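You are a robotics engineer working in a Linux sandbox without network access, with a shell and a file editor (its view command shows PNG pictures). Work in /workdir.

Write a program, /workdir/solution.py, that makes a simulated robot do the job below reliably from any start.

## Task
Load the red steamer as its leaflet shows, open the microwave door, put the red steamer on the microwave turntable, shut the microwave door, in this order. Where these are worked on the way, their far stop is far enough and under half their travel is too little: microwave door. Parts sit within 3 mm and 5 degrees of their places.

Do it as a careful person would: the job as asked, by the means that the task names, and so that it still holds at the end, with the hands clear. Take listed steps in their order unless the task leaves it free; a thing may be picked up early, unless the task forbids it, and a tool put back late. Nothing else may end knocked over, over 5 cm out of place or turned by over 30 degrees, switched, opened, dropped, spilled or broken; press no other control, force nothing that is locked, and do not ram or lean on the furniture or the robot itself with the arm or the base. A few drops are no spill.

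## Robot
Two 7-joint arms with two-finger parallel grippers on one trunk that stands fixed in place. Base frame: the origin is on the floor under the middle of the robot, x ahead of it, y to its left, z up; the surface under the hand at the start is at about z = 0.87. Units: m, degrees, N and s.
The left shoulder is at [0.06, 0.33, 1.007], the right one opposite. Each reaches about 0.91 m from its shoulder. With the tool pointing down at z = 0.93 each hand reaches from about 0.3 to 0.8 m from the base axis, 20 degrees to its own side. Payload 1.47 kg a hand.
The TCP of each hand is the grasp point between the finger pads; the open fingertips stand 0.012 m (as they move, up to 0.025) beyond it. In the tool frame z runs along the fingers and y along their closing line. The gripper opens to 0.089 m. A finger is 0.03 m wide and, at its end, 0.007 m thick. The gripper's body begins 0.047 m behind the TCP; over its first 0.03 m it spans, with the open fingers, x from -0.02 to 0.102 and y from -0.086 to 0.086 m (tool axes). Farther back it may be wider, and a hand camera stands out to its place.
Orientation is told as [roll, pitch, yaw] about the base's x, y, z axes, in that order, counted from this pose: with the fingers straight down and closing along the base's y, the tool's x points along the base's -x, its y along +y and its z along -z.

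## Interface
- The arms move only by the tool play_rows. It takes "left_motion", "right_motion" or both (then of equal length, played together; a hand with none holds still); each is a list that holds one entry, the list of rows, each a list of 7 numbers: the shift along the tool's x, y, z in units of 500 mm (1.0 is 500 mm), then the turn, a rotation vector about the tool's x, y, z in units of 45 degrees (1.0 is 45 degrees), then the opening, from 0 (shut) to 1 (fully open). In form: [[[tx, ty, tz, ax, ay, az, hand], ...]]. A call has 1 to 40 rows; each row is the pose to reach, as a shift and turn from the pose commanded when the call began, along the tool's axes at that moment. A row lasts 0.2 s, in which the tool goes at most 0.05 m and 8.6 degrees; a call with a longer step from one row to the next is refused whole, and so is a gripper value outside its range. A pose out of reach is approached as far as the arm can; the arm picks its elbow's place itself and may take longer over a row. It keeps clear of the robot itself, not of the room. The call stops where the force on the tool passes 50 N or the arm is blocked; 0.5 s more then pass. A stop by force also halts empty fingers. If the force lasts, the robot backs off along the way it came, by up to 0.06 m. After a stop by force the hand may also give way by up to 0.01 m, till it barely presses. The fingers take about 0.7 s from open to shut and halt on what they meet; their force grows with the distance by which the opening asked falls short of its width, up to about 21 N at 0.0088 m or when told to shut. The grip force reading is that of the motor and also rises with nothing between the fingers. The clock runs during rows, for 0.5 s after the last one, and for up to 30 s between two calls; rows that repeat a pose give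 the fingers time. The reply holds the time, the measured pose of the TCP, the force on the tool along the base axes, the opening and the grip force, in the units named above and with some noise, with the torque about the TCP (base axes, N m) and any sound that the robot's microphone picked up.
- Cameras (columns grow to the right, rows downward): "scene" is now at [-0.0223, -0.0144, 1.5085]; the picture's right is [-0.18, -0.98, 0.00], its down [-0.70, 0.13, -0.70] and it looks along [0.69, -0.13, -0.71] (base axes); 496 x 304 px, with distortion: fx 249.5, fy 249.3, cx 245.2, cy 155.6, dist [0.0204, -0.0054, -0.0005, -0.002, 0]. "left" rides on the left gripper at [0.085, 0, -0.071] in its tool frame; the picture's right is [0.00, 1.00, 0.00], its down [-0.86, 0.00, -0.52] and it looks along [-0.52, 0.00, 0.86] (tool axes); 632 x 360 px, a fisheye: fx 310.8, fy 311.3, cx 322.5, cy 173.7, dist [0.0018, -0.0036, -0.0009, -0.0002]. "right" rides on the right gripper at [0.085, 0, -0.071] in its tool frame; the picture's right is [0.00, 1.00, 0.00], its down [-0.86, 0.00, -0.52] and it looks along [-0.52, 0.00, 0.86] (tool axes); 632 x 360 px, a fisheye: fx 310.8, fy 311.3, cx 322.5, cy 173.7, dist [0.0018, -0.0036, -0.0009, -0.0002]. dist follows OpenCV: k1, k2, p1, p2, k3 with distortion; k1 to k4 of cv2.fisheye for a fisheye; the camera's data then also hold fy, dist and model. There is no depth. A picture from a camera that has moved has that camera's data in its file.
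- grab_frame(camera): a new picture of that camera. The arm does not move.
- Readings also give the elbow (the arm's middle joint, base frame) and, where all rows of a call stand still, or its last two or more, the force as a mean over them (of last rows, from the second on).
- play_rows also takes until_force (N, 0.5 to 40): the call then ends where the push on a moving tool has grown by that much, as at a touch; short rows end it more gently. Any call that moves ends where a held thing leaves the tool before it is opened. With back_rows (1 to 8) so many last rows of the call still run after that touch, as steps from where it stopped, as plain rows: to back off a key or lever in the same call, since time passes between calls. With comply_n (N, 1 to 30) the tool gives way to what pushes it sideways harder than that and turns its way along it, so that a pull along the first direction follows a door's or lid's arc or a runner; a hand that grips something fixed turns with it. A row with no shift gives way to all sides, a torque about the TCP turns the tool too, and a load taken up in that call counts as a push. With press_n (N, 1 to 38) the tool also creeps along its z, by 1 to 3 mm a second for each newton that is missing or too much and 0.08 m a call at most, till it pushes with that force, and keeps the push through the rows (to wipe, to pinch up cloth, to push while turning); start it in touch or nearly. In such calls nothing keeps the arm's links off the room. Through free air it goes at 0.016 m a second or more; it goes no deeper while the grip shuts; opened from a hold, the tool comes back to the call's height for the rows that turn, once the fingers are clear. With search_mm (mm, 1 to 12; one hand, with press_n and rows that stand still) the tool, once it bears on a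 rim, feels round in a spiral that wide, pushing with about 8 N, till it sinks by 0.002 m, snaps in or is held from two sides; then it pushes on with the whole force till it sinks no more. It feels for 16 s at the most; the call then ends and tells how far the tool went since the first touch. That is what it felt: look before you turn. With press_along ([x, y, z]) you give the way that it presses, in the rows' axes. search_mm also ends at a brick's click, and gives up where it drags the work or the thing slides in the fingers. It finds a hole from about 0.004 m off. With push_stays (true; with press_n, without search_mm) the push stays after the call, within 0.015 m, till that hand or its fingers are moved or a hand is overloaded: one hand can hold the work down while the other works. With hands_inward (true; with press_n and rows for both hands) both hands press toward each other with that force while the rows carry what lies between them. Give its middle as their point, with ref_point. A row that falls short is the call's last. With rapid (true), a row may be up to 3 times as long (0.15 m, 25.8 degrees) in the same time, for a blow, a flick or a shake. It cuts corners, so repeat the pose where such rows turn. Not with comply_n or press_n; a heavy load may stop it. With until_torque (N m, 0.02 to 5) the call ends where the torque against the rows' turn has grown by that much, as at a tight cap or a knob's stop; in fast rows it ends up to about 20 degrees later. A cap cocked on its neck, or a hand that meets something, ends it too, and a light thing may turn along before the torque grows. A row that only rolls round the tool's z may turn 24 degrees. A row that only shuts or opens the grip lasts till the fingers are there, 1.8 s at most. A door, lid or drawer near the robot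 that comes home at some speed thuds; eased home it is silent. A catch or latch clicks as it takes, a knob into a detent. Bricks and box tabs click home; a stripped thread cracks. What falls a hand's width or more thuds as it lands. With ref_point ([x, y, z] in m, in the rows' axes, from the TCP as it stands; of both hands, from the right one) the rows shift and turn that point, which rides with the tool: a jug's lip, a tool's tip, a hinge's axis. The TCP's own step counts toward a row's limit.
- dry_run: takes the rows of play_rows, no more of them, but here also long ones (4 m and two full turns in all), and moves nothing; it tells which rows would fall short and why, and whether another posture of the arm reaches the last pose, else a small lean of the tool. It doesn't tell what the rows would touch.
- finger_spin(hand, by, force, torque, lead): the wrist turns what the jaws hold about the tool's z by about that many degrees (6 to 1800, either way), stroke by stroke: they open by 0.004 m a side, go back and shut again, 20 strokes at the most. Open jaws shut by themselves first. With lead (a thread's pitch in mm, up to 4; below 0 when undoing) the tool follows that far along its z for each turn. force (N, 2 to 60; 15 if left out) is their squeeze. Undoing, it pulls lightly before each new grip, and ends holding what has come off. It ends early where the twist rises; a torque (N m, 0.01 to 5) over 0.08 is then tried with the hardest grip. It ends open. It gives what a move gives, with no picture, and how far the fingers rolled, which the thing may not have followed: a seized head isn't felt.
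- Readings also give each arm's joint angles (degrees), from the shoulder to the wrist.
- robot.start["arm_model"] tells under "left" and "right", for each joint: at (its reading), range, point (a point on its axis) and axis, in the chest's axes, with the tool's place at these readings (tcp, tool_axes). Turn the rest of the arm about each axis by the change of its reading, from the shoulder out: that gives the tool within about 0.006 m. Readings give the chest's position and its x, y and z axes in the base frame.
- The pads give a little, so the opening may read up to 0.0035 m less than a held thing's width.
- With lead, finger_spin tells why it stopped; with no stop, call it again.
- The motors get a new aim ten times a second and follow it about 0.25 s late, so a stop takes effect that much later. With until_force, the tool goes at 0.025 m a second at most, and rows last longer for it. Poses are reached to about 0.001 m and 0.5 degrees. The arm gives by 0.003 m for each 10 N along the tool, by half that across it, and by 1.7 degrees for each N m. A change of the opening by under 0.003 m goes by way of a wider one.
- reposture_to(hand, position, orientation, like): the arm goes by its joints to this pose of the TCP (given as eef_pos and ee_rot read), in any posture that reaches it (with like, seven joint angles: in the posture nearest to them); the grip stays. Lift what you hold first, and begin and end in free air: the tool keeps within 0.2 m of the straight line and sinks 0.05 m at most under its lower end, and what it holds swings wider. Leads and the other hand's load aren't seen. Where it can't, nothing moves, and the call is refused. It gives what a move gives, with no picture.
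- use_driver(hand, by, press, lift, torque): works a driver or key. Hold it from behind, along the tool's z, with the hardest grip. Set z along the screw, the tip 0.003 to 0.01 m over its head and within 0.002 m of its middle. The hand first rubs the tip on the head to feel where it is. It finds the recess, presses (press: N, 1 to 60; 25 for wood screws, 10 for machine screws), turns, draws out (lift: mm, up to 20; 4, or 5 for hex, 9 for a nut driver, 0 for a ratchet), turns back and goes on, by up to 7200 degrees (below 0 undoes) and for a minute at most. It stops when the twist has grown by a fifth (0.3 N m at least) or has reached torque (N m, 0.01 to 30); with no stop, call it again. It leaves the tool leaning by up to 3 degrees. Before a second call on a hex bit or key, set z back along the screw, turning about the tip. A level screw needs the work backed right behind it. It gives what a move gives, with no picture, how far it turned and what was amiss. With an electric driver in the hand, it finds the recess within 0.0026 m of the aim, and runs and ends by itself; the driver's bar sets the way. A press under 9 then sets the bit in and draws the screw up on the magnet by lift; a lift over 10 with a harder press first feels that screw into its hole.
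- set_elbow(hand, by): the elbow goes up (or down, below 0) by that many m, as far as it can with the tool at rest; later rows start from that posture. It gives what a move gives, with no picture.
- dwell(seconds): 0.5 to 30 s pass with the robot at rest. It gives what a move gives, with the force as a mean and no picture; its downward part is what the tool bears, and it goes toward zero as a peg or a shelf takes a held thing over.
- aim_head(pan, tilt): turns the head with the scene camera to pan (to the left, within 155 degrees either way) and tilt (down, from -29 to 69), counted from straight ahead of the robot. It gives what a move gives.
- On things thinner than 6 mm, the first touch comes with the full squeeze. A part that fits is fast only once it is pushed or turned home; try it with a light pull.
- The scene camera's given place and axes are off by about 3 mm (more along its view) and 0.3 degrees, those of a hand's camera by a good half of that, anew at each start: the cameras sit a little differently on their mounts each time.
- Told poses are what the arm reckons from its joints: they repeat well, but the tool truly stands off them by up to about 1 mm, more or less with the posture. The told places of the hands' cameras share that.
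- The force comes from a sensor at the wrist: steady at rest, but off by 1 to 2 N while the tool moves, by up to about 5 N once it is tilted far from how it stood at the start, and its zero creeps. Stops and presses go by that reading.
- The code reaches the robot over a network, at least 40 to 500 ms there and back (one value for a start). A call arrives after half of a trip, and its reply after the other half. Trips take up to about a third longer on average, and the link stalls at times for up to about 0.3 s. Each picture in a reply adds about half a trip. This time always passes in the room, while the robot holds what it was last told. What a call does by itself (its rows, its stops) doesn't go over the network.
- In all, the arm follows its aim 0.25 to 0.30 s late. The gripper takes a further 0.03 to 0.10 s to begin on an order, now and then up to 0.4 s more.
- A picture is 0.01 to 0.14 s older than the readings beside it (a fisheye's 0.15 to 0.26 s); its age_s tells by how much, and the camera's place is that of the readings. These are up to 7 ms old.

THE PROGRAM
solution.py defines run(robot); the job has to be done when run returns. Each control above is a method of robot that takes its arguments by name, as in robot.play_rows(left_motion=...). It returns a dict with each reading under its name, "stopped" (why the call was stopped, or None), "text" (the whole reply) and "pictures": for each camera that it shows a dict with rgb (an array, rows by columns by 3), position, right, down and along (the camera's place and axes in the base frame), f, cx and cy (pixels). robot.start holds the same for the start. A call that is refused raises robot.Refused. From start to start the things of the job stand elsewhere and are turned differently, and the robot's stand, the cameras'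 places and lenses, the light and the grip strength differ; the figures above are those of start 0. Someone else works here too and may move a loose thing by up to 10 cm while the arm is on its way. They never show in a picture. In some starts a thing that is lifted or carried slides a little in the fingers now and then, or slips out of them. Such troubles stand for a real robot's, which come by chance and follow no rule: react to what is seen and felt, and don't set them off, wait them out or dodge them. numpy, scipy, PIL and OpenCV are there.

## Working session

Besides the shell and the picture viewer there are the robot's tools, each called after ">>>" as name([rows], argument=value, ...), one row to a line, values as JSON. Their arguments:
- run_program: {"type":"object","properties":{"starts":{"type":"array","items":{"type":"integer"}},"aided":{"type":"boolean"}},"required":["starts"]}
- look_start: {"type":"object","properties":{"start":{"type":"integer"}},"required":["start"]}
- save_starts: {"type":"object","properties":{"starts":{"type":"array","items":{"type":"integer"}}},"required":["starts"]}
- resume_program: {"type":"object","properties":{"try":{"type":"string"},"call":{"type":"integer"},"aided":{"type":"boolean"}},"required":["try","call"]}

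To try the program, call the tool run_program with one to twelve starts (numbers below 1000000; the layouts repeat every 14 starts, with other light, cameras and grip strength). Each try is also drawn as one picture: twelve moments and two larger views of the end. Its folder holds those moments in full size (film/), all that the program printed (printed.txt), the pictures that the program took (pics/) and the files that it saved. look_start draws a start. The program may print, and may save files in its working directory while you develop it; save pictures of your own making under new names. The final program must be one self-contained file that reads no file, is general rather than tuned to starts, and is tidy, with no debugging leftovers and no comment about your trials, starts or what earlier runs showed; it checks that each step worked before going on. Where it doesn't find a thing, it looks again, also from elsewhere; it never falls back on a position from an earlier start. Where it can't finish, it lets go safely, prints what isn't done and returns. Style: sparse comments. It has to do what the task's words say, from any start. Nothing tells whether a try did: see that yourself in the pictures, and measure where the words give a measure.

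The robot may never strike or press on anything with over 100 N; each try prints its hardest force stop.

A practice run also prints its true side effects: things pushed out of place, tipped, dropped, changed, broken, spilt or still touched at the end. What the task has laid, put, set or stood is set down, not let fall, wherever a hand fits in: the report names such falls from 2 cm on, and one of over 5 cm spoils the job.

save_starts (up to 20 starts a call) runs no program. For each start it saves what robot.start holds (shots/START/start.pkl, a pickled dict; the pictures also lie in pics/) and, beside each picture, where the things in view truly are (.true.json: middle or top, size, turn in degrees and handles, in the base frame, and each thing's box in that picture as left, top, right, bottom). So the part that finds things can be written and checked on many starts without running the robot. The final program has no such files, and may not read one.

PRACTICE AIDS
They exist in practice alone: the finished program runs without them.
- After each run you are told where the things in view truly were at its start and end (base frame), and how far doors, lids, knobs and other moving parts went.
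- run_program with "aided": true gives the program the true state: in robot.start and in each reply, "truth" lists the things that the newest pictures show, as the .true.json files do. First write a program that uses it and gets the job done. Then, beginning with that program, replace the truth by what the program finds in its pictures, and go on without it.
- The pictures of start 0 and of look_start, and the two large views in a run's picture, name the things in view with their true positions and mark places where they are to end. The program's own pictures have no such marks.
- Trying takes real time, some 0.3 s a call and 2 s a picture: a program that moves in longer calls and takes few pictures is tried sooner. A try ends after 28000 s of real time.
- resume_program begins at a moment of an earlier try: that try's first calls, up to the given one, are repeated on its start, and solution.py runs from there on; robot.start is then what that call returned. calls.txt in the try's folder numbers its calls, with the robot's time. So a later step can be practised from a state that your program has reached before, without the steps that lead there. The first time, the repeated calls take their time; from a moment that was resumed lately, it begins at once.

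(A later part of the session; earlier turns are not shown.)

```bash
cd /workdir && cat src/a_arm.py
```

```text
"""Loads the steamer, opens the microwave, sets the steamer on the turntable and shuts the door."""
import contextlib
import itertools
import warnings
from collections import namedtuple

import cv2
import numpy as np
from scipy import ndimage
from scipy.spatial.transform import Rotation

warnings.filterwarnings("ignore", message="Gimbal lock")

UP = np.array([0.0, 0.0, 1.0])
DOWN = np.diag([-1.0, 1.0, -1.0])
SPAN = 0.0888
EYE = np.array([0.085, 0.0, -0.071])
EMPTY = np.zeros((0, 4))


class Trouble(Exception):
    pass


# ---------------------------------------------------------------- geometry

def unit(az):
    az = np.radians(az)
    return np.stack([np.cos(az), np.sin(az), 0 * az], -1)


def heading(v):
    return np.degrees(np.arctan2(v[1], v[0]))


def wrap(angle, period=360):
    return (angle + period / 2) % period - period / 2


def norm(v):
    return np.linalg.norm(v, axis=-1)


def at(p, z):
    return np.array([p[0], p[1], z])


def turn(vector):
    return Rotation.from_rotvec(vector, degrees=True).as_matrix()


def turn_of(R):
    return Rotation.from_matrix(R).as_rotvec(degrees=True)


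def down(yaw, lean=0.0, toward=0.0):
    """Fingers down with the camera on the side `yaw`, the tips leaning toward a heading."""
    return turn(lean * unit(toward - 90)) @ turn((yaw + 180) * UP) @ DOWN


def level(az, dip=0.0, roll=0.0):
    """Fingers along the heading `az`; with no roll the camera is on top."""
    return down(az, 90 - dip, az) @ turn(roll * UP)


def compose(a, b):
    return a[0] + a[1] @ b[0], a[1] @ b[1]


def inverse(a):
    return -a[0] @ a[1], a[1].T


def raised(pose, by):
    return pose[0] + by * UP, pose[1]


def backed(pose, by):
    return pose[0] - by * pose[1][:, 2], pose[1]


def between(a, b, step, swing):
    (p0, R0), (p1, R1) = a, b
    w = turn_of(R1 @ R0.T)
    n = int(max(norm(p1 - p0) / step, norm(w) / swing)) + 1
    return [(p0 + (p1 - p0) * k / n, turn(w * k / n) @ R0) for k in range(1, n + 1)]


def tip_length(opening):
    return np.interp(opening, [0, 0.02, 0.036, 0.045, 0.06, 0.075, SPAN],
                     [0.0245, 0.025, 0.0246, 0.0237, 0.0211, 0.0171, 0.0122])


def block(centre, half, z0, z1, yaw=0.0, rounding=0.0):
    return np.array([centre[0], centre[1], (z0 + z1) / 2, half[0], half[1], (z1 - z0) / 2, yaw, rounding])


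def post(centre, radius, z0, z1):
    return block(centre, (radius, radius), z0, z1, rounding=radius)


def clearance(balls, blocks):
    """Least gap between balls (..., n, 4) and upright blocks."""
    gap = np.ones(balls.shape[:-2])
    for b in blocks:
        d = np.abs((balls[..., :3] - b[:3]) @ turn(b[6] * UP)) - b[3:6]
        flat = d[..., :2] + b[7]
        d = np.stack([norm(np.maximum(flat, 0)) + np.minimum(flat.max(-1), 0) - b[7], d[..., 2]], -1)
        gap = np.minimum(gap, (norm(np.maximum(d, 0)) + np.minimum(d.max(-1), 0) - balls[..., 3]).min(-1))
    return gap


def moved(balls, p, R):
    centres = np.asarray(p)[..., None, :] + balls[:, :3] @ np.swapaxes(R, -1, -2)
    return np.concatenate([centres, np.broadcast_to(balls[:, 3:], centres.shape[:-1] + (1,))], -1)


def hand_balls(p, R, opening):
    y, z = opening / 2, tip_length(opening)
    half = [(x, y + 0.003, z - h, 0.005) for x in (-0.011, 0, 0.011) for h in (0.005, 0.018, 0.032)]
    half += [(0, y + 0.007, z - 0.018, 0.008), (0, y + 0.007, z - 0.033, 0.009), (0, y + 0.008, z - 0.05, 0.016),
             (0, 0.036 + 0.8 * y, -0.056, 0.02), (0, 0.03 + 0.4 * y, -0.08, 0.025), (0, 0.025, -0.075, 0.028),
             (0, 0.015, -0.11, 0.04), (-0.03, 0.008, -0.1, 0.025)]
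    middle = [(0.091, 0, -0.081, 0.029), (0.055, 0, -0.115, 0.025), (0, 0, -0.15, 0.045)]
    return moved(np.array(half + [(a, -b, c, r) for a, b, c, r in half] + middle), p, R)


def hand_gaps(poses, opening, blocks):
    return clearance(hand_balls(*map(np.array, zip(*poses)), opening), blocks)


# ---------------------------------------------------------------- arms

class Chain:
    """Kinematics of one arm, for many postures at once."""

    def __init__(self, start, side):
        model = start["arm_model"][side]
        axes, origin = np.array(start["chest axes"]), np.array(start["chest position"])
        self.zero = np.array(model["at"])
        self.low, self.high = np.array(model["range"]).T
        self.low[5] = max(self.low[5], -58)  # reposture_to bends the wrist no farther
        self.points = np.array(model["point"]) @ axes + origin
        self.axes = np.array(model["axis"]) @ axes
        self.axes /= norm(self.axes)[:, None]
        self.tcp = np.array(model["tcp"]) @ axes + origin
        self.tool = turn(turn_of((np.array(model["tool_axes"]) @ axes).T))
        self.shoulder = self.points[0]

    def fk(self, q):
        q = np.atleast_2d(q)
        turns = turn((self.axes * (q - self.zero)[..., None]).reshape(-1, 3)).reshape(-1, 7, 3, 3)
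        R, t = np.tile(np.eye(3), (len(q), 1, 1)), np.zeros((len(q), 3))
        points, axes = [], []
        for j in range(7):
            points.append(R @ self.points[j] + t)
            axes.append(R @ self.axes[j])
            R = R @ turns[:, j]
            t = points[j] - R @ self.points[j]
        return R @ self.tcp + t, R @ self.tool, points, axes

    def ik(self, p, R, q, steps, swivel=1.0):
        for _ in range(steps):
            p0, R0, points, axes = self.fk(q)
            error = np.c_[p - p0, 0.25 * np.radians(turn_of(R @ R0.transpose(0, 2, 1)))]
            size = norm(error)
            if size.max() < 2e-4:
                break
            J = np.stack([np.c_[np.cross(a, p0 - c), 0.25 * a] for a, c in zip(axes, points)], 1)
            J[:, 2] *= swivel
            error *= np.minimum(1, 0.08 / (size + 1e-9))[:, None]
            step = J @ np.linalg.solve(J.transpose(0, 2, 1) @ J + 1e-4 * np.eye(6), error[..., None])
            q = np.clip(q + np.degrees(step[..., 0]), self.low + 3, self.high - 3)
        return q, size < 1e-3

    def postures(self, p, R):
        wrist = p - 0.247 * R[:, 2] - self.shoulder
        if norm(wrist) > 0.73:
            return []
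        bearing = heading(wrist) * np.sign(self.axes[0, 2])
        upright = R[2, 2] < -0.75
        swivels = (0, -40, 40) if upright else (0, -15, 15, -30, 30, -50, 50, -80, 80)
        wrists = [(0, 90)] if upright else itertools.product((-120, 0, 120), (-60, 80))
        seeds = [(bearing - s, 10, s, 90, *w, roll) for w in wrists for s in swivels for roll in (-120, 0, 120)]
        q, ok = self.ik(p, R, np.array(seeds, float), 45, swivel=0.0)
        return q[ok][np.unique(np.round(q[ok] / 5), axis=0, return_index=True)[1]]

    def follow(self, q, poses):
        """The postures that straight moves through the poses lead to, and whether they get there."""
        trail, ok = [q], np.ones(len(q), bool)
        for a, b in zip(poses, poses[1:]):
            for p, R in between(a, b, 0.04, 10):
                q, reached = self.ik(p, R, q, 6)
                trail.append(q)
                ok &= reached
        return np.array(trail), ok

    def balls(self, q, opening):
        """Balls that cover the links, and those that cover the hand."""
        p, R, c, a = self.fk(q)
        forearm = a[4] * np.sum((c[4] - c[3]) * a[4], -1, keepdims=True)
        links = [(c[1] + k * (c[2] - c[1]), 0.065) for k in (0.5, 0.75)]
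        links += [(c[3] + k * a[3], 0.055) for k in (-0.045, 0.045)]
        links += [(c[4] - k * forearm, r) for k, r in ((0.8, 0.07), (0.6, 0.055), (0.45, 0.05), (0.3, 0.05), (0.15, 0.055))]
        links += [(c[4] + k * a[5], 0.045) for k in (-0.03, 0.03)]
        links += [(p - k * R[:, :, 2], 0.045) for k in (0.19, 0.23, 0.27)]
        return np.stack([np.c_[centre, np.full(len(p), r)] for centre, r in links], 1), hand_balls(p, R, opening)


class Arm:
    def __init__(self, robot, side, room):
        self.robot, self.side, self.room = robot, side, room
        self.chain = Chain(robot.start, side)
        self.other = None
        self.load = EMPTY
        self.sounds = ""
        self.opening = robot.start[side + "_width"]
        self.read(robot.start)

    def read(self, reply):
        side = self.side
        self.p = np.array(reply[side + "_eef_pos"], float)
        self.R = Rotation.from_euler("xyz", reply[side + "_ee_rot"], degrees=True).as_matrix() @ DOWN
        self.q = np.array(reply[side + "_joint angles"], float)
        self.width = reply[side + "_width"]
        self.force = np.array(reply.get(side + "_mean force", reply[side + "_force"]), float)
        self.stopped = reply.get("stopped") or ""
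        # A light hold on something soft can be reported as lost while it lasts.
        self.blocked = self.stopped and not (self.opening > 0 and "left the tool" in self.stopped)
        self.sounds += reply.get("text", "").partition("heard")[2].partition("\n")[0]

    @property
    def pose(self):
        return self.p, self.R

    def covers(self, camera):
        """Groups of balls round the parts of this arm that a camera may see."""
        links, hand = (balls[0] + (0, 0, 0, 0.002) for balls in self.chain.balls(self.q, self.width))
        if camera != self.side:
            return [links[k:k + 2] for k in range(len(links) - 1)] + [hand]
        hand = hand_balls(self.p, self.R, self.width) + (0, 0, 0, 0.002)
        return [hand[k + i:k + j] for k in (0, 17) for i, j in ((0, 11), (10, 12), (11, 13))] + [moved(self.load, *self.pose)]

    def play(self, poses, **options):
        """Goes through closely spaced poses; tells whether it got to the last."""
        for _ in range(len(poses) // 40 + 5):
            part = poses[:40]
            rows = [np.r_[(p - self.p) @ self.R / 0.5, turn_of(self.R.T @ R) / 45, np.clip(self.opening / SPAN, 0, 1)] for p, R in part]
            self.read(self.robot.play_rows(**{self.side + "_motion": [np.array(rows).tolist()]}, **options))
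            if self.blocked:
                break
            poses = poses[np.argmin([norm(p - self.p) for p, _ in part]) if self.stopped else 40:]
            if not poses:
                return True
        return False

    def move(self, p=None, R=None, step=0.035, swing=7.0):
        goal = (self.p if p is None else p, self.R if R is None else R)
        return self.play(between(self.pose, goal, step, swing) + [goal])

    def settle(self, p, R, **pace):
        if not self.move(p, R, **pace):
            return False
        return (norm(p - self.p) < 0.0004 and norm(turn_of(R @ self.R.T)) < 0.3) or self.move(p, R)

    def touch(self, p, force, step=0.001):
        """Creeps toward p; tells whether it met something. A jolt can stop it too, so a stop has to repeat."""
        R, last, before, way = self.R, None, self.force, p - self.p
        for _ in range(6):
            if self.play(between(self.pose, (p, R), step, 1), until_force=force if last is None else 1.25 * force):
                return (before - self.force) @ way > 0.7 * force * norm(way)
            if norm(p - self.p) < 0.0025 or "force" not in self.stopped or (last is not None and norm(self.p - last) < 0.0015):
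                break
            last = self.p
        return True

    def grip(self, opening):
        """Sets the opening and waits till the fingers are at rest."""
        self.opening = opening
        for _ in range(4):
            before = self.width
            self.play([self.pose] * 2)
            if abs(self.width - max(before, opening)) < 0.001:
                break

    def gaps(self, q, hand=True):
        """How far each posture keeps from the room and from the robot itself."""
        links, palm = self.chain.balls(q, self.width)
        balls = np.concatenate([links, palm, moved(self.load, *self.chain.fk(q)[:2])], 1) if hand else links
        other = np.concatenate(self.other.chain.balls(self.other.q, self.other.width), 1)[0]
        body = [post(b, b[3], b[2] - b[3], b[2] + b[3]) for b in other[other[:, 3] > 0.015] + (0, 0, 0, 0.03)]
        body += [block((-0.1, 0), (0.23, 0.45), 0, 0.75), post((-0.06, 0), 0.1, 0, 1.6)]
        own = norm(palm[:, :, None, :3] - links[:, None, :7, :3]) - palm[:, :, None, 3] - links[:, None, :7, 3]
        bases = [post(arm.chain.shoulder, 0.11, 0, 1.08) for arm in (self, self.other)]
        return np.minimum.reduce([clearance(balls, self.room() + body), own.min((1, 2)) + 0.03,
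                                  clearance(np.concatenate([links[:, 8:], palm], 1), bases) + 0.02])

    def plan(self, poses):
        """Postures for the first pose from which straight moves lead through the others, the best first."""
        q = self.chain.postures(*poses[0])
        if len(q) == 0:
            return []
        trail, ok = self.chain.follow(q, poses)
        if not ok.any():
            return []
        trail = trail[:, ok]
        gap = self.gaps(trail.reshape(-1, 7), hand=False).reshape(trail.shape[:2]).min(0)
        slack = np.minimum(trail - self.chain.low, self.chain.high - trail).min((0, 2))
        slack = np.minimum(slack, 75 - np.abs(trail[..., 3] - 98).max(0))
        merit = np.minimum(gap, 0.05) + 0.003 * np.minimum(slack, 15)
        merit -= 1e-4 * np.abs(trail[..., 2]).max(0) + 1e-5 * norm(trail[0] - self.q)
        return [(merit[k], trail[0, k]) for k in np.argsort(-merit) if gap[k] > 0.008 and slack[k] > 4]

    def detours(self, goal):
        yield []
        line = np.linspace(self.q, goal, 5)
        p, R = self.chain.fk(line)[:2]
        ends = p[[0, 0, 2, 4, 4], 2]
        for heights, lean in itertools.product([ends, *(max(ends[::4]) + rise for rise in (0.01, 0.05, 0.1, 0.2))], (0, 25)):
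            p[:, 2] = heights
            above, ok = self.chain.ik(p, turn(lean * unit(heading((p - self.chain.shoulder).T) - 90)) @ R, line, 15)
            yield from (above[k] for k in ([2], [0], [4], [1], [3], [1, 3], [0, 4]) if ok[k].all())
        rng = np.random.default_rng(0)
        vias = line[2] + rng.normal(size=(600, 7)) * rng.uniform(10, 60, (600, 1))
        vias = np.clip(vias, self.chain.low + 10, self.chain.high - 10)
        vias = vias[(self.gaps(vias) > 0.05) & (vias[:, 3] > 35)]
        if len(self.load):
            vias = vias[self.chain.fk(vias)[1][:, 2, 2] < -0.7]
        yield from vias[np.argsort(norm(vias - self.q) + norm(vias - goal))][:60, None]

    def routes(self, goal):
        """Lists of postures that lead to the goal; first those that keep well clear of everything but near their ends."""
        ends, tight = np.array([self.q, goal]), []
        end_gaps = self.gaps(ends)
        for vias in self.detours(goal) if end_gaps[1] > 0.002 else ():
            stops = [*vias, goal]
            path = np.concatenate([np.linspace(a, b, int(np.abs(b - a).max() / 3) + 3) for a, b in zip([self.q] + stops, stops)])
            gaps, wanted = self.gaps(path), (end_gaps - 0.003 + 0.0007 * np.abs(path[:, None] - ends).max(-1)).min(1)
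            shortfall, danger = ((np.minimum(wanted, margin) - gaps).max() for margin in (0.03, 0.008))
            if shortfall <= 0:
                yield stops
            elif danger <= 0:
                tight.append((shortfall, stops))
        yield from (stops for _, stops in sorted(tight, key=lambda route: route[0]))

    def hops(self, a, b):
        """Splits a swing so that the tool keeps near a straight line in each part."""
        p = self.chain.fk(np.linspace(a, b, 13))[0]
        if norm(p - np.linspace(p[0], p[-1], 13)).max() > 0.14 or p[:, 2].min() < min(p[0, 2], p[-1, 2]) - 0.03:
            return self.hops(a, (a + b) / 2) + self.hops((a + b) / 2, b)
        return [b]

    def swing_to(self, q, tolerance=0.03):
        """Goes by the joints; tells whether the arm took the posture that was asked."""
        p, R = self.chain.fk(q)[:2]
        angles = Rotation.from_matrix(R[0] @ DOWN).as_euler("xyz", degrees=True)
        self.read(self.robot.reposture_to(hand=self.side, position=p[0].tolist(), orientation=angles.tolist(), like=q.tolist()))
        asked, taken = self.chain.balls(np.array([q, self.q]), self.width)[0]
        return not self.stopped and norm(asked - taken).max() < tolerance

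    def travel(self, *poses):
        """Goes through free air to the first pose, in a posture that suits the others."""
        for skip_goals, skip_routes in ((0, 0), (0, 0), (0, 4), (1, 0), (1, 8), (2, 0), (0, 12), (0, 16)):
            routes = (stops for _, goal in self.plan(poses)[skip_goals:][:4] for stops in self.routes(goal))
            stops = next(itertools.islice(routes, skip_routes, None), None)
            if not stops:
                continue
            *vias, goal = (q for a, b in zip([self.q] + stops, stops) for q in self.hops(a, b))
            with contextlib.suppress(self.robot.Refused):
                if all(map(self.swing_to, vias)) and self.swing_to(goal, 0.06):
                    return
                if self.stopped and "left the tool" not in self.stopped:
                    raise Trouble(f"the {self.side} arm has met something")
        raise Trouble(f"the {self.side} arm finds no way to {np.round(poses[0][0], 2)}")
```

```bash
cd /workdir && cat src/b_vision.py
```

```text
# ---------------------------------------------------------------- the things
# A pose is (middle of the foot, axes). The base's handle lies along its -x.

COUNTER = 0.87
HALF = 0.07
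WALL = 0.0683
NEST = 0.006
SEAT = 0.0467
FLOOR = 0.01

Kind = namedtuple("Kind", "name height width squeeze tips solids")
BASE = Kind("red base", 0.03, 0.003, 0, 0.009, ())
GREEN = Kind("green basket", 0.05, 0.003, 0, 0.021, ())
WHITE = Kind("white basket", 0.05, 0.003, 0, 0.021, ())
LID = Kind("lid", 0.008, 0.038, 0, 0.0125, ())
CORN = Kind("corn", 0.032, 0.04, 0.034, 0.008, (((0.0204, 0), (0.0204, 0.032)),))
DUMPLING = Kind("dumpling", 0.03, 0.035, 0.032, 0.0042, (
    ((0.0155, 0), (0.0177, 0.005), (0.018, 0.011), (0.0175, 0.016), (0.0145, 0.023), (0.008, 0.029)),))
PLUG = Kind("vent plug", 0.026, 0.0255, 0, 0.0135, (
    ((0.013, 0.012), (0.013, 0.0235), (0.0105, 0.026)), ((0.006, 0), (0.008, 0.004), (0.008, 0.013))))

# Weights of red, green and blue that make a thing stand out.
TINT = {BASE: (1, -0.5, -0.5), LID: (1, -0.5, -0.5), GREEN: (-0.5, 1, -0.5), WHITE: (0.3, 0.3, 0.3),
        CORN: (1, -0.2, -0.8), DUMPLING: None, PLUG: None}


def colour_mask(kind, rgb):
    r, g, b = np.moveaxis(rgb, -1, 0)
    if kind in (BASE, LID):
        return (r - g > 0.2 * r + 8) & (g - b < 0.3 * (r - g))
    if kind is GREEN:
        return g - np.maximum(r, b) > 0.1 * g + 4
    if kind is CORN:
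        return (g - b > 0.42 * g + 10) & (g > 0.55 * r) & (g < 1.05 * r)
    return (np.ptp(rgb, axis=-1) < (0.62 if kind is DUMPLING else 0.36) * rgb.max(-1)) & (r > 40) & (r > 0.8 * b)


def rim_outline(kind):
    """Points on the outer top edge of a square part, with their outward normals."""
    out = np.repeat(unit(np.arange(4) * 90.0), 25, 0)
    return out * HALF + np.cross(UP, out) * np.tile(np.linspace(-0.06, 0.06, 25), 4)[:, None] + kind.height * UP, out


def silhouette(kind, eye):
    """Points on the outline of a round thing as seen from `eye`, with their outward normals."""
    ray = kind.height / 2 * UP - eye
    frame = Rotation.align_vectors([ray], [UP])[0].as_matrix()
    hulls = []
    for solid in kind.solids:
        cloud = np.concatenate([r * unit(np.arange(0, 360, 7.5)) + z * UP for r, z in solid])
        seen = (cloud - eye) @ frame
        flat = np.float32(1000 * seen[:, :2] / seen[:, 2:])
        ring = cv2.convexHull(flat, returnPoints=False)[:, 0]
        hulls.append(np.c_[flat, cloud][np.r_[ring, ring[0]]])
    points, normals = [], []
    for hull in hulls:
        run = np.r_[0, np.cumsum(norm(np.diff(hull[:, :2], axis=0)))]
        steps = np.linspace(0, run[-1], int(run[-1] * norm(ray) / 2), endpoint=False)
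        even = np.stack([np.interp(steps, run, column) for column in hull.T], 1)
        along = np.roll(even[:, :2], -1, 0) - np.roll(even[:, :2], 1, 0)
        bare = [all(h is hull or cv2.pointPolygonTest(np.float32(h[:, :2]), tuple(e[:2]), False) < 0 for h in hulls) for e in even]
        points.append(even[bare, 2:])
        normals.append((np.c_[along[:, 1], -along[:, 0]] / norm(along)[:, None] @ frame[:, :2].T)[bare])
    return np.concatenate(points), np.concatenate(normals)


def straight_edges(points, normals, along, tint):
    def model(eye):
        across = np.cross(along, points - eye)
        across *= (np.sign(np.sum(across * normals, 1)) / norm(across))[:, None]
        return points, across, tint
    return model


def edge_model(kind):
    if kind.solids:
        return lambda eye: (*silhouette(kind, eye), TINT[kind])
    points, out = rim_outline(kind)
    if kind is not LID:
        points, out = np.r_[points, (points - 2 * (HALF - WALL) * out)[::2]], np.r_[out, -out[::2]]
    return straight_edges(points, out, np.cross(UP, out), TINT[kind])


# The microwave's frame: on the floor under its face, at the door's free edge, x into the cavity.
HINGE = np.array([0.013, 0.3954, 0.0])
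POCKET = np.array([0.0078, 0.0317, 1.03])
TURNTABLE = np.array([0.1743, 0.204, 0.948])
DOOR_TOP = 1.178


def panel(x, y0, y1, z0, z1, tint, sides="rlbt"):
    """Rows of point, outward normal, direction and tint along the chosen sides of an upright rectangle."""
    ys, zs = np.arange(y0 + 0.008, y1 - 0.007, 0.004), np.arange(z0 + 0.008, z1 - 0.007, 0.004)
    rows = {"r": [(x, y0, z, 0, -1, 0, 0, 0, 1) for z in zs], "l": [(x, y1, z, 0, 1, 0, 0, 0, 1) for z in zs],
            "b": [(x, y, z0, 0, 0, -1, 0, 1, 0) for y in ys], "t": [(x, y, z1, 0, 0, 1, 0, 1, 0) for y in ys]}
    return [(*row, *tint) for side in sides for row in rows[side]]


KEYPAD = np.array(panel(0, -0.09, -0.008, 0.9155, 1.16, (-1, 0, 1)) + panel(0, -0.084, -0.016, 1.1187, 1.1503, (-0.3, 0, -0.3)))
DOOR = np.array(panel(0.008, 0.025, 0.0465, 0.985, 1.099, (-0.3, -0.3, -0.3), "l")
                + panel(0.01, 0.076, 0.3475, 0.9592, 1.1155, (-0.7, 0, 0.2)) + panel(0, 0, 0.4, 0.904, 1.17, (0.7, 0, -0.2), "b"))
FACE = np.concatenate([KEYPAD, DOOR])
GREEN_BAND = np.array(panel(-HALF, -HALF, HALF, BASE.height, BASE.height + GREEN.height - NEST, TINT[GREEN]))


# ---------------------------------------------------------------- vision

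MOUNT_PLAY = np.array([0.002, 0.002, 0.004, 0.2, 0.2, 0.2])


class View:
    """A picture with its lens. `offset` corrects the camera's mount; `hidden` holds groups of balls to blank out."""

    def __init__(self, picture, offset, hidden):
        self.lens, self.offset = picture, offset
        axes = np.array([picture["right"], picture["down"], picture["along"]]).T
        self.mount = np.array(picture["position"]), turn(turn_of(axes))
        self.rgb = np.float32(picture["rgb"])
        mask = np.zeros(self.rgb.shape[:2], np.uint8)
        rows, columns = np.indices(mask.shape)
        if picture.get("model") == "fisheye":
            mask[np.hypot(columns - picture["cx"], rows - picture["cy"]) > 1.02 * picture["f"]] = 1
        star = np.array([d / norm(d) for d in itertools.product((-1.0, 0.0, 1.0), repeat=3) if any(d)])
        for balls in hidden:
            cloud = (balls[:, None, :3] + balls[:, None, 3:] * star).reshape(-1, 3)
            ray = cloud - self.mount[0]
            cloud = cloud[ray @ axes[:, 2] > 0.3 * norm(ray)]
            if len(cloud) > 2:
                cv2.fillConvexPoly(mask, cv2.convexHull(np.int32(self.project(cloud))), 1)
        self.rgb[mask > 0] = np.nan

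    def pose(self, offset=None):
        offset = self.offset if offset is None else offset
        return compose(self.mount, (offset[:3], turn(offset[3:])))

    def project(self, points, offset=None):
        (p, R), lens = self.pose(offset), self.lens
        x, y, z = np.moveaxis((points - p) @ R, -1, 0)
        k = lens.get("dist", [0] * 4)
        if lens.get("model") == "fisheye":
            r = np.hypot(x, y) + 1e-12
            angle = np.arctan2(r, z)
            gain = angle * np.polyval([*k[::-1], 1], np.minimum(angle, 1.3) ** 2) / r
        else:
            z = np.maximum(z, 1e-3)
            gain = np.polyval([k[1], k[0], 1], np.minimum((x * x + y * y) / (z * z), 2)) / z
        return np.stack([lens["f"] * gain * x + lens["cx"], lens.get("fy", lens["f"]) * gain * y + lens["cy"]], -1)

    def sample(self, points):
        pixels = np.float32(self.project(points)).reshape(len(points), -1, 2)
        return cv2.remap(self.rgb, pixels, None, cv2.INTER_LINEAR, borderValue=(np.nan,) * 3).reshape(points.shape)

    def edges(self, points, normals, reach, tint):
        """Where the edge next to each point is seen, and how strong it is."""
        steps = np.linspace(-1.5, 1.5, 61) * reach
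        rays = points - self.mount[0]
        along = np.cross(normals, rays) / self.lens["f"]
        line = points[:, None] + steps[:, None] * normals[:, None]
        rgb = np.mean([self.sample(line + k * along[:, None]) for k in (-1.5, 0, 1.5)], 0)
        pixel = np.median(norm(rays)) / self.lens["f"] / (steps[1] - steps[0])
        slope = ndimage.gaussian_filter1d(rgb, max(0.8 * pixel, 1), axis=1, order=1, mode="nearest", truncate=2.5) * max(pixel, 1)
        if tint is None:
            strength = np.hypot(slope.mean(-1), 3 * (slope[..., 0] - slope[..., 2]))
        else:
            strength = -np.sum(slope * np.reshape(tint, (-1, 1, 3)), -1)
        seen = np.isfinite(strength[:, 22:39]).all(1)
        strength = np.nan_to_num(strength)
        peaks = strength * (strength >= ndimage.maximum_filter1d(strength, 3))
        k = 8 + np.argmax((peaks * np.exp(-(steps / reach) ** 2))[:, 8:-8], 1)
        a, b, c = (strength[np.arange(len(k)), k + j] for j in (-1, 0, 1))
        shift = steps[k] + np.clip((c - a) / (2 * (2 * b - a - c) + 1e-6), -0.5, 0.5) * (steps[1] - steps[0])
        return points + shift[:, None] * normals, np.where(seen, b, np.nan)


def fit(model, pose, views, shift, swing, reaches=(0.006, 0.003, 0.002), calibrate=False, tolerance=0.001, swell=0.0):
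    """Draws a model onto the edges in the views. Gives the pose and the share of edge points that agree."""
    spread = np.r_[np.broadcast_to(shift, 3), np.broadcast_to(swing, 3), swell, MOUNT_PLAY * calibrate]
    offset, x = views[0].offset, np.zeros(13)

    def posed(x):
        return pose[0] + (x * spread)[:3], turn((x * spread)[3:6]) @ pose[1]

    def misfit(x):
        p, R = posed(x)
        return np.concatenate([np.sum((view.project(p + local @ R.T, view.offset + (x * spread)[7:]) - pixel) * gauge, 1)
                               for view, local, pixel, gauge, _ in found]) + x[6] * swell

    for reach in reaches:
        (p, R), found = posed(x), []
        for view in views:
            local, normals, tint = model((view.mount[0] - p) @ R)
            nudge = compose(view.pose(), inverse(view.pose(view.offset + (x * spread)[7:])))
            points, normals = nudge[0] + (p + local @ R.T) @ nudge[1].T, normals @ R.T
            points, strength = view.edges(points, normals, reach, tint)
            seen = np.isfinite(strength)
            pixel = view.project(points[seen])
            gauge = (view.project((points + 1e-4 * normals)[seen]) - pixel) / 1e-4
            found.append((view, local[seen], pixel, gauge / norm(gauge)[:, None] ** 2, strength[seen]))
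        strength = np.concatenate([f[4] for f in found])
        if len(strength) < 15:
            return pose, 0.0
        for _ in range(5):
            error = misfit(x)
            weight = np.clip(strength / 6, 0, 1) / (1 + (error / (0.2 * reach)) ** 2) / (0.25 * reach) ** 2
            J = np.stack([(misfit(x + 1e-3 * e) - error) * 1e3 if s else 0 * error for e, s in zip(np.eye(13), spread)], 1)
            x -= np.linalg.solve(J.T @ (J * weight[:, None]) + np.eye(13), J.T @ (weight * error) + x)
    share = np.mean((np.abs(misfit(x)) < tolerance) & (strength > 1.5))
    if calibrate and share > 0.6:
        offset += (x * spread)[7:]
    return posed(x), share


class Plan:
    """What the views show on one plane: colours and the directions of edges."""

    def __init__(self, views, centre, half, z, cell=0.001, axes=np.eye(3)):
        x, y = (np.arange(c - h, c + h, cell) for c, h in zip(centre, np.broadcast_to(half, 2)))
        self.grid, self.cell = np.stack(np.broadcast_arrays(x[:, None], y, z), -1) @ axes.T, cell
        self.rgb, self.field, total = 0, 0, 0
        for view in views:
            rgb = view.sample(self.grid)
            smooth = cv2.GaussianBlur(np.log(rgb + 25), (5, 5), 0.8)
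            gx, gy = np.gradient(3 * smooth - 2 * smooth.mean(-1, keepdims=True), axis=(0, 1))
            power = np.nan_to_num((gx * gx + gy * gy).mean(-1))
            field = np.stack([(gx * gx - gy * gy).mean(-1), 2 * (gx * gy).mean(-1)], -1)
            field /= np.sqrt(power * cv2.dilate(power, np.ones((5, 5))))[..., None] + 4e-4
            rays = view.mount[0] - self.grid
            weight = np.float32((rays @ axes[:, 2] / norm(rays)) ** 8 * (power > 0))[..., None]
            self.rgb += np.nan_to_num(rgb) * weight
            self.field += np.nan_to_num(field) * weight
            total += weight
        self.rgb /= total + 1e-6
        self.field /= total + 0.02

    def correlate(self, image, points, weights):
        size = int(np.abs(points[:, :2]).max() / self.cell) + 2
        kernel = np.zeros((2 * size + 1,) * 2, np.float32)
        np.add.at(kernel, tuple(np.int32(np.round(points[:, :2] / self.cell)).T + size), weights / len(points))
        return cv2.filter2D(np.float32(image), -1, cv2.GaussianBlur(kernel, (3, 3), 0.6), borderType=cv2.BORDER_CONSTANT)

    def match(self, points, normals):
        angle = 2 * np.arctan2(normals[:, 1], normals[:, 0])
        return self.correlate(self.field[..., 0], points, np.cos(angle)) + self.correlate(self.field[..., 1], points, np.sin(angle))

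    def search(self, outlines, mask, least, apart, inset=0.003):
        """The best places for any of the outlines where the mask holds inside them: (score, place, which)."""
        scores = np.array([self.match(p, n) * np.minimum(1, 1.3 * self.correlate(mask, p - inset * n, 1.0)) for p, n in outlines])
        best, hits = scores.max(0), []
        while best.max() > least and len(hits) < 12:
            i, j = np.unravel_index(best.argmax(), best.shape)
            hits.append((best[i, j], self.grid[i, j], scores[:, i, j].argmax()))
            best[norm(self.grid - self.grid[i, j]) < apart] = 0
        return hits


def spot_squares(kind, views, centre, half, z):
    points, normals = rim_outline(kind)
    turns = turn(np.arange(0, 90, 2.5)[:, None] * UP)
    plan = Plan(views, centre, half, z + kind.height, 0.002)
    hits = plan.search([(points @ R.T, normals @ R.T) for R in turns], colour_mask(kind, plan.rgb), 0.15, 0.008 if len(views) == 1 else 0.1, 0.012)
    return [(score, (at(p, z), turns[k])) for score, p, k in hits]


def spot_rounds(kind, views, centre, half, z):
    turns = [np.eye(3)]
    if kind is not DUMPLING:
        turns += [turn(90 * unit(az)) for az in np.arange(0, 180 if kind is CORN else 360, 20.0)]
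    middle, hits = kind.height / 2 * UP, []
    for group, rise in ((turns[:1], 0.014 if kind is DUMPLING else kind.height - 0.003), (turns[1:], kind.width / 2)):
        if group:
            outlines = [silhouette(kind, R[2]) for R in group]
            outlines = [((p - middle) @ R.T, n @ R.T) for (p, n), R in zip(outlines, group)]
            plan = Plan(views, centre, half, z + rise)
            for score, p, k in plan.search(outlines, colour_mask(kind, plan.rgb), 0.22, 0.022):
                hits.append((score, (at(p, z) if len(group) == 1 else p - group[k] @ middle, group[k])))
    return sorted(hits, key=lambda hit: -hit[0])


def spot_microwave(views):
    best = 0, None
    for yaw, x in itertools.product((0, -5, 5, -10, 10), np.arange(0.48, 0.8, 0.008)):
        R = turn(yaw * UP)
        plan = Plan(views, (0.1, 1.03), (0.6, 0.16), x, 0.004, R[:, [1, 2, 0]])
        score = plan.match(FACE[:, 1:3] - (0, 1.03), FACE[:, 4:6])[:, 40]
        if score.max() > best[0]:
            best = score.max(), (at(plan.grid[score.argmax(), 40], 0), R)
    return best


def face_model(rows):
    return straight_edges(*np.split(rows, 4, 1))
```

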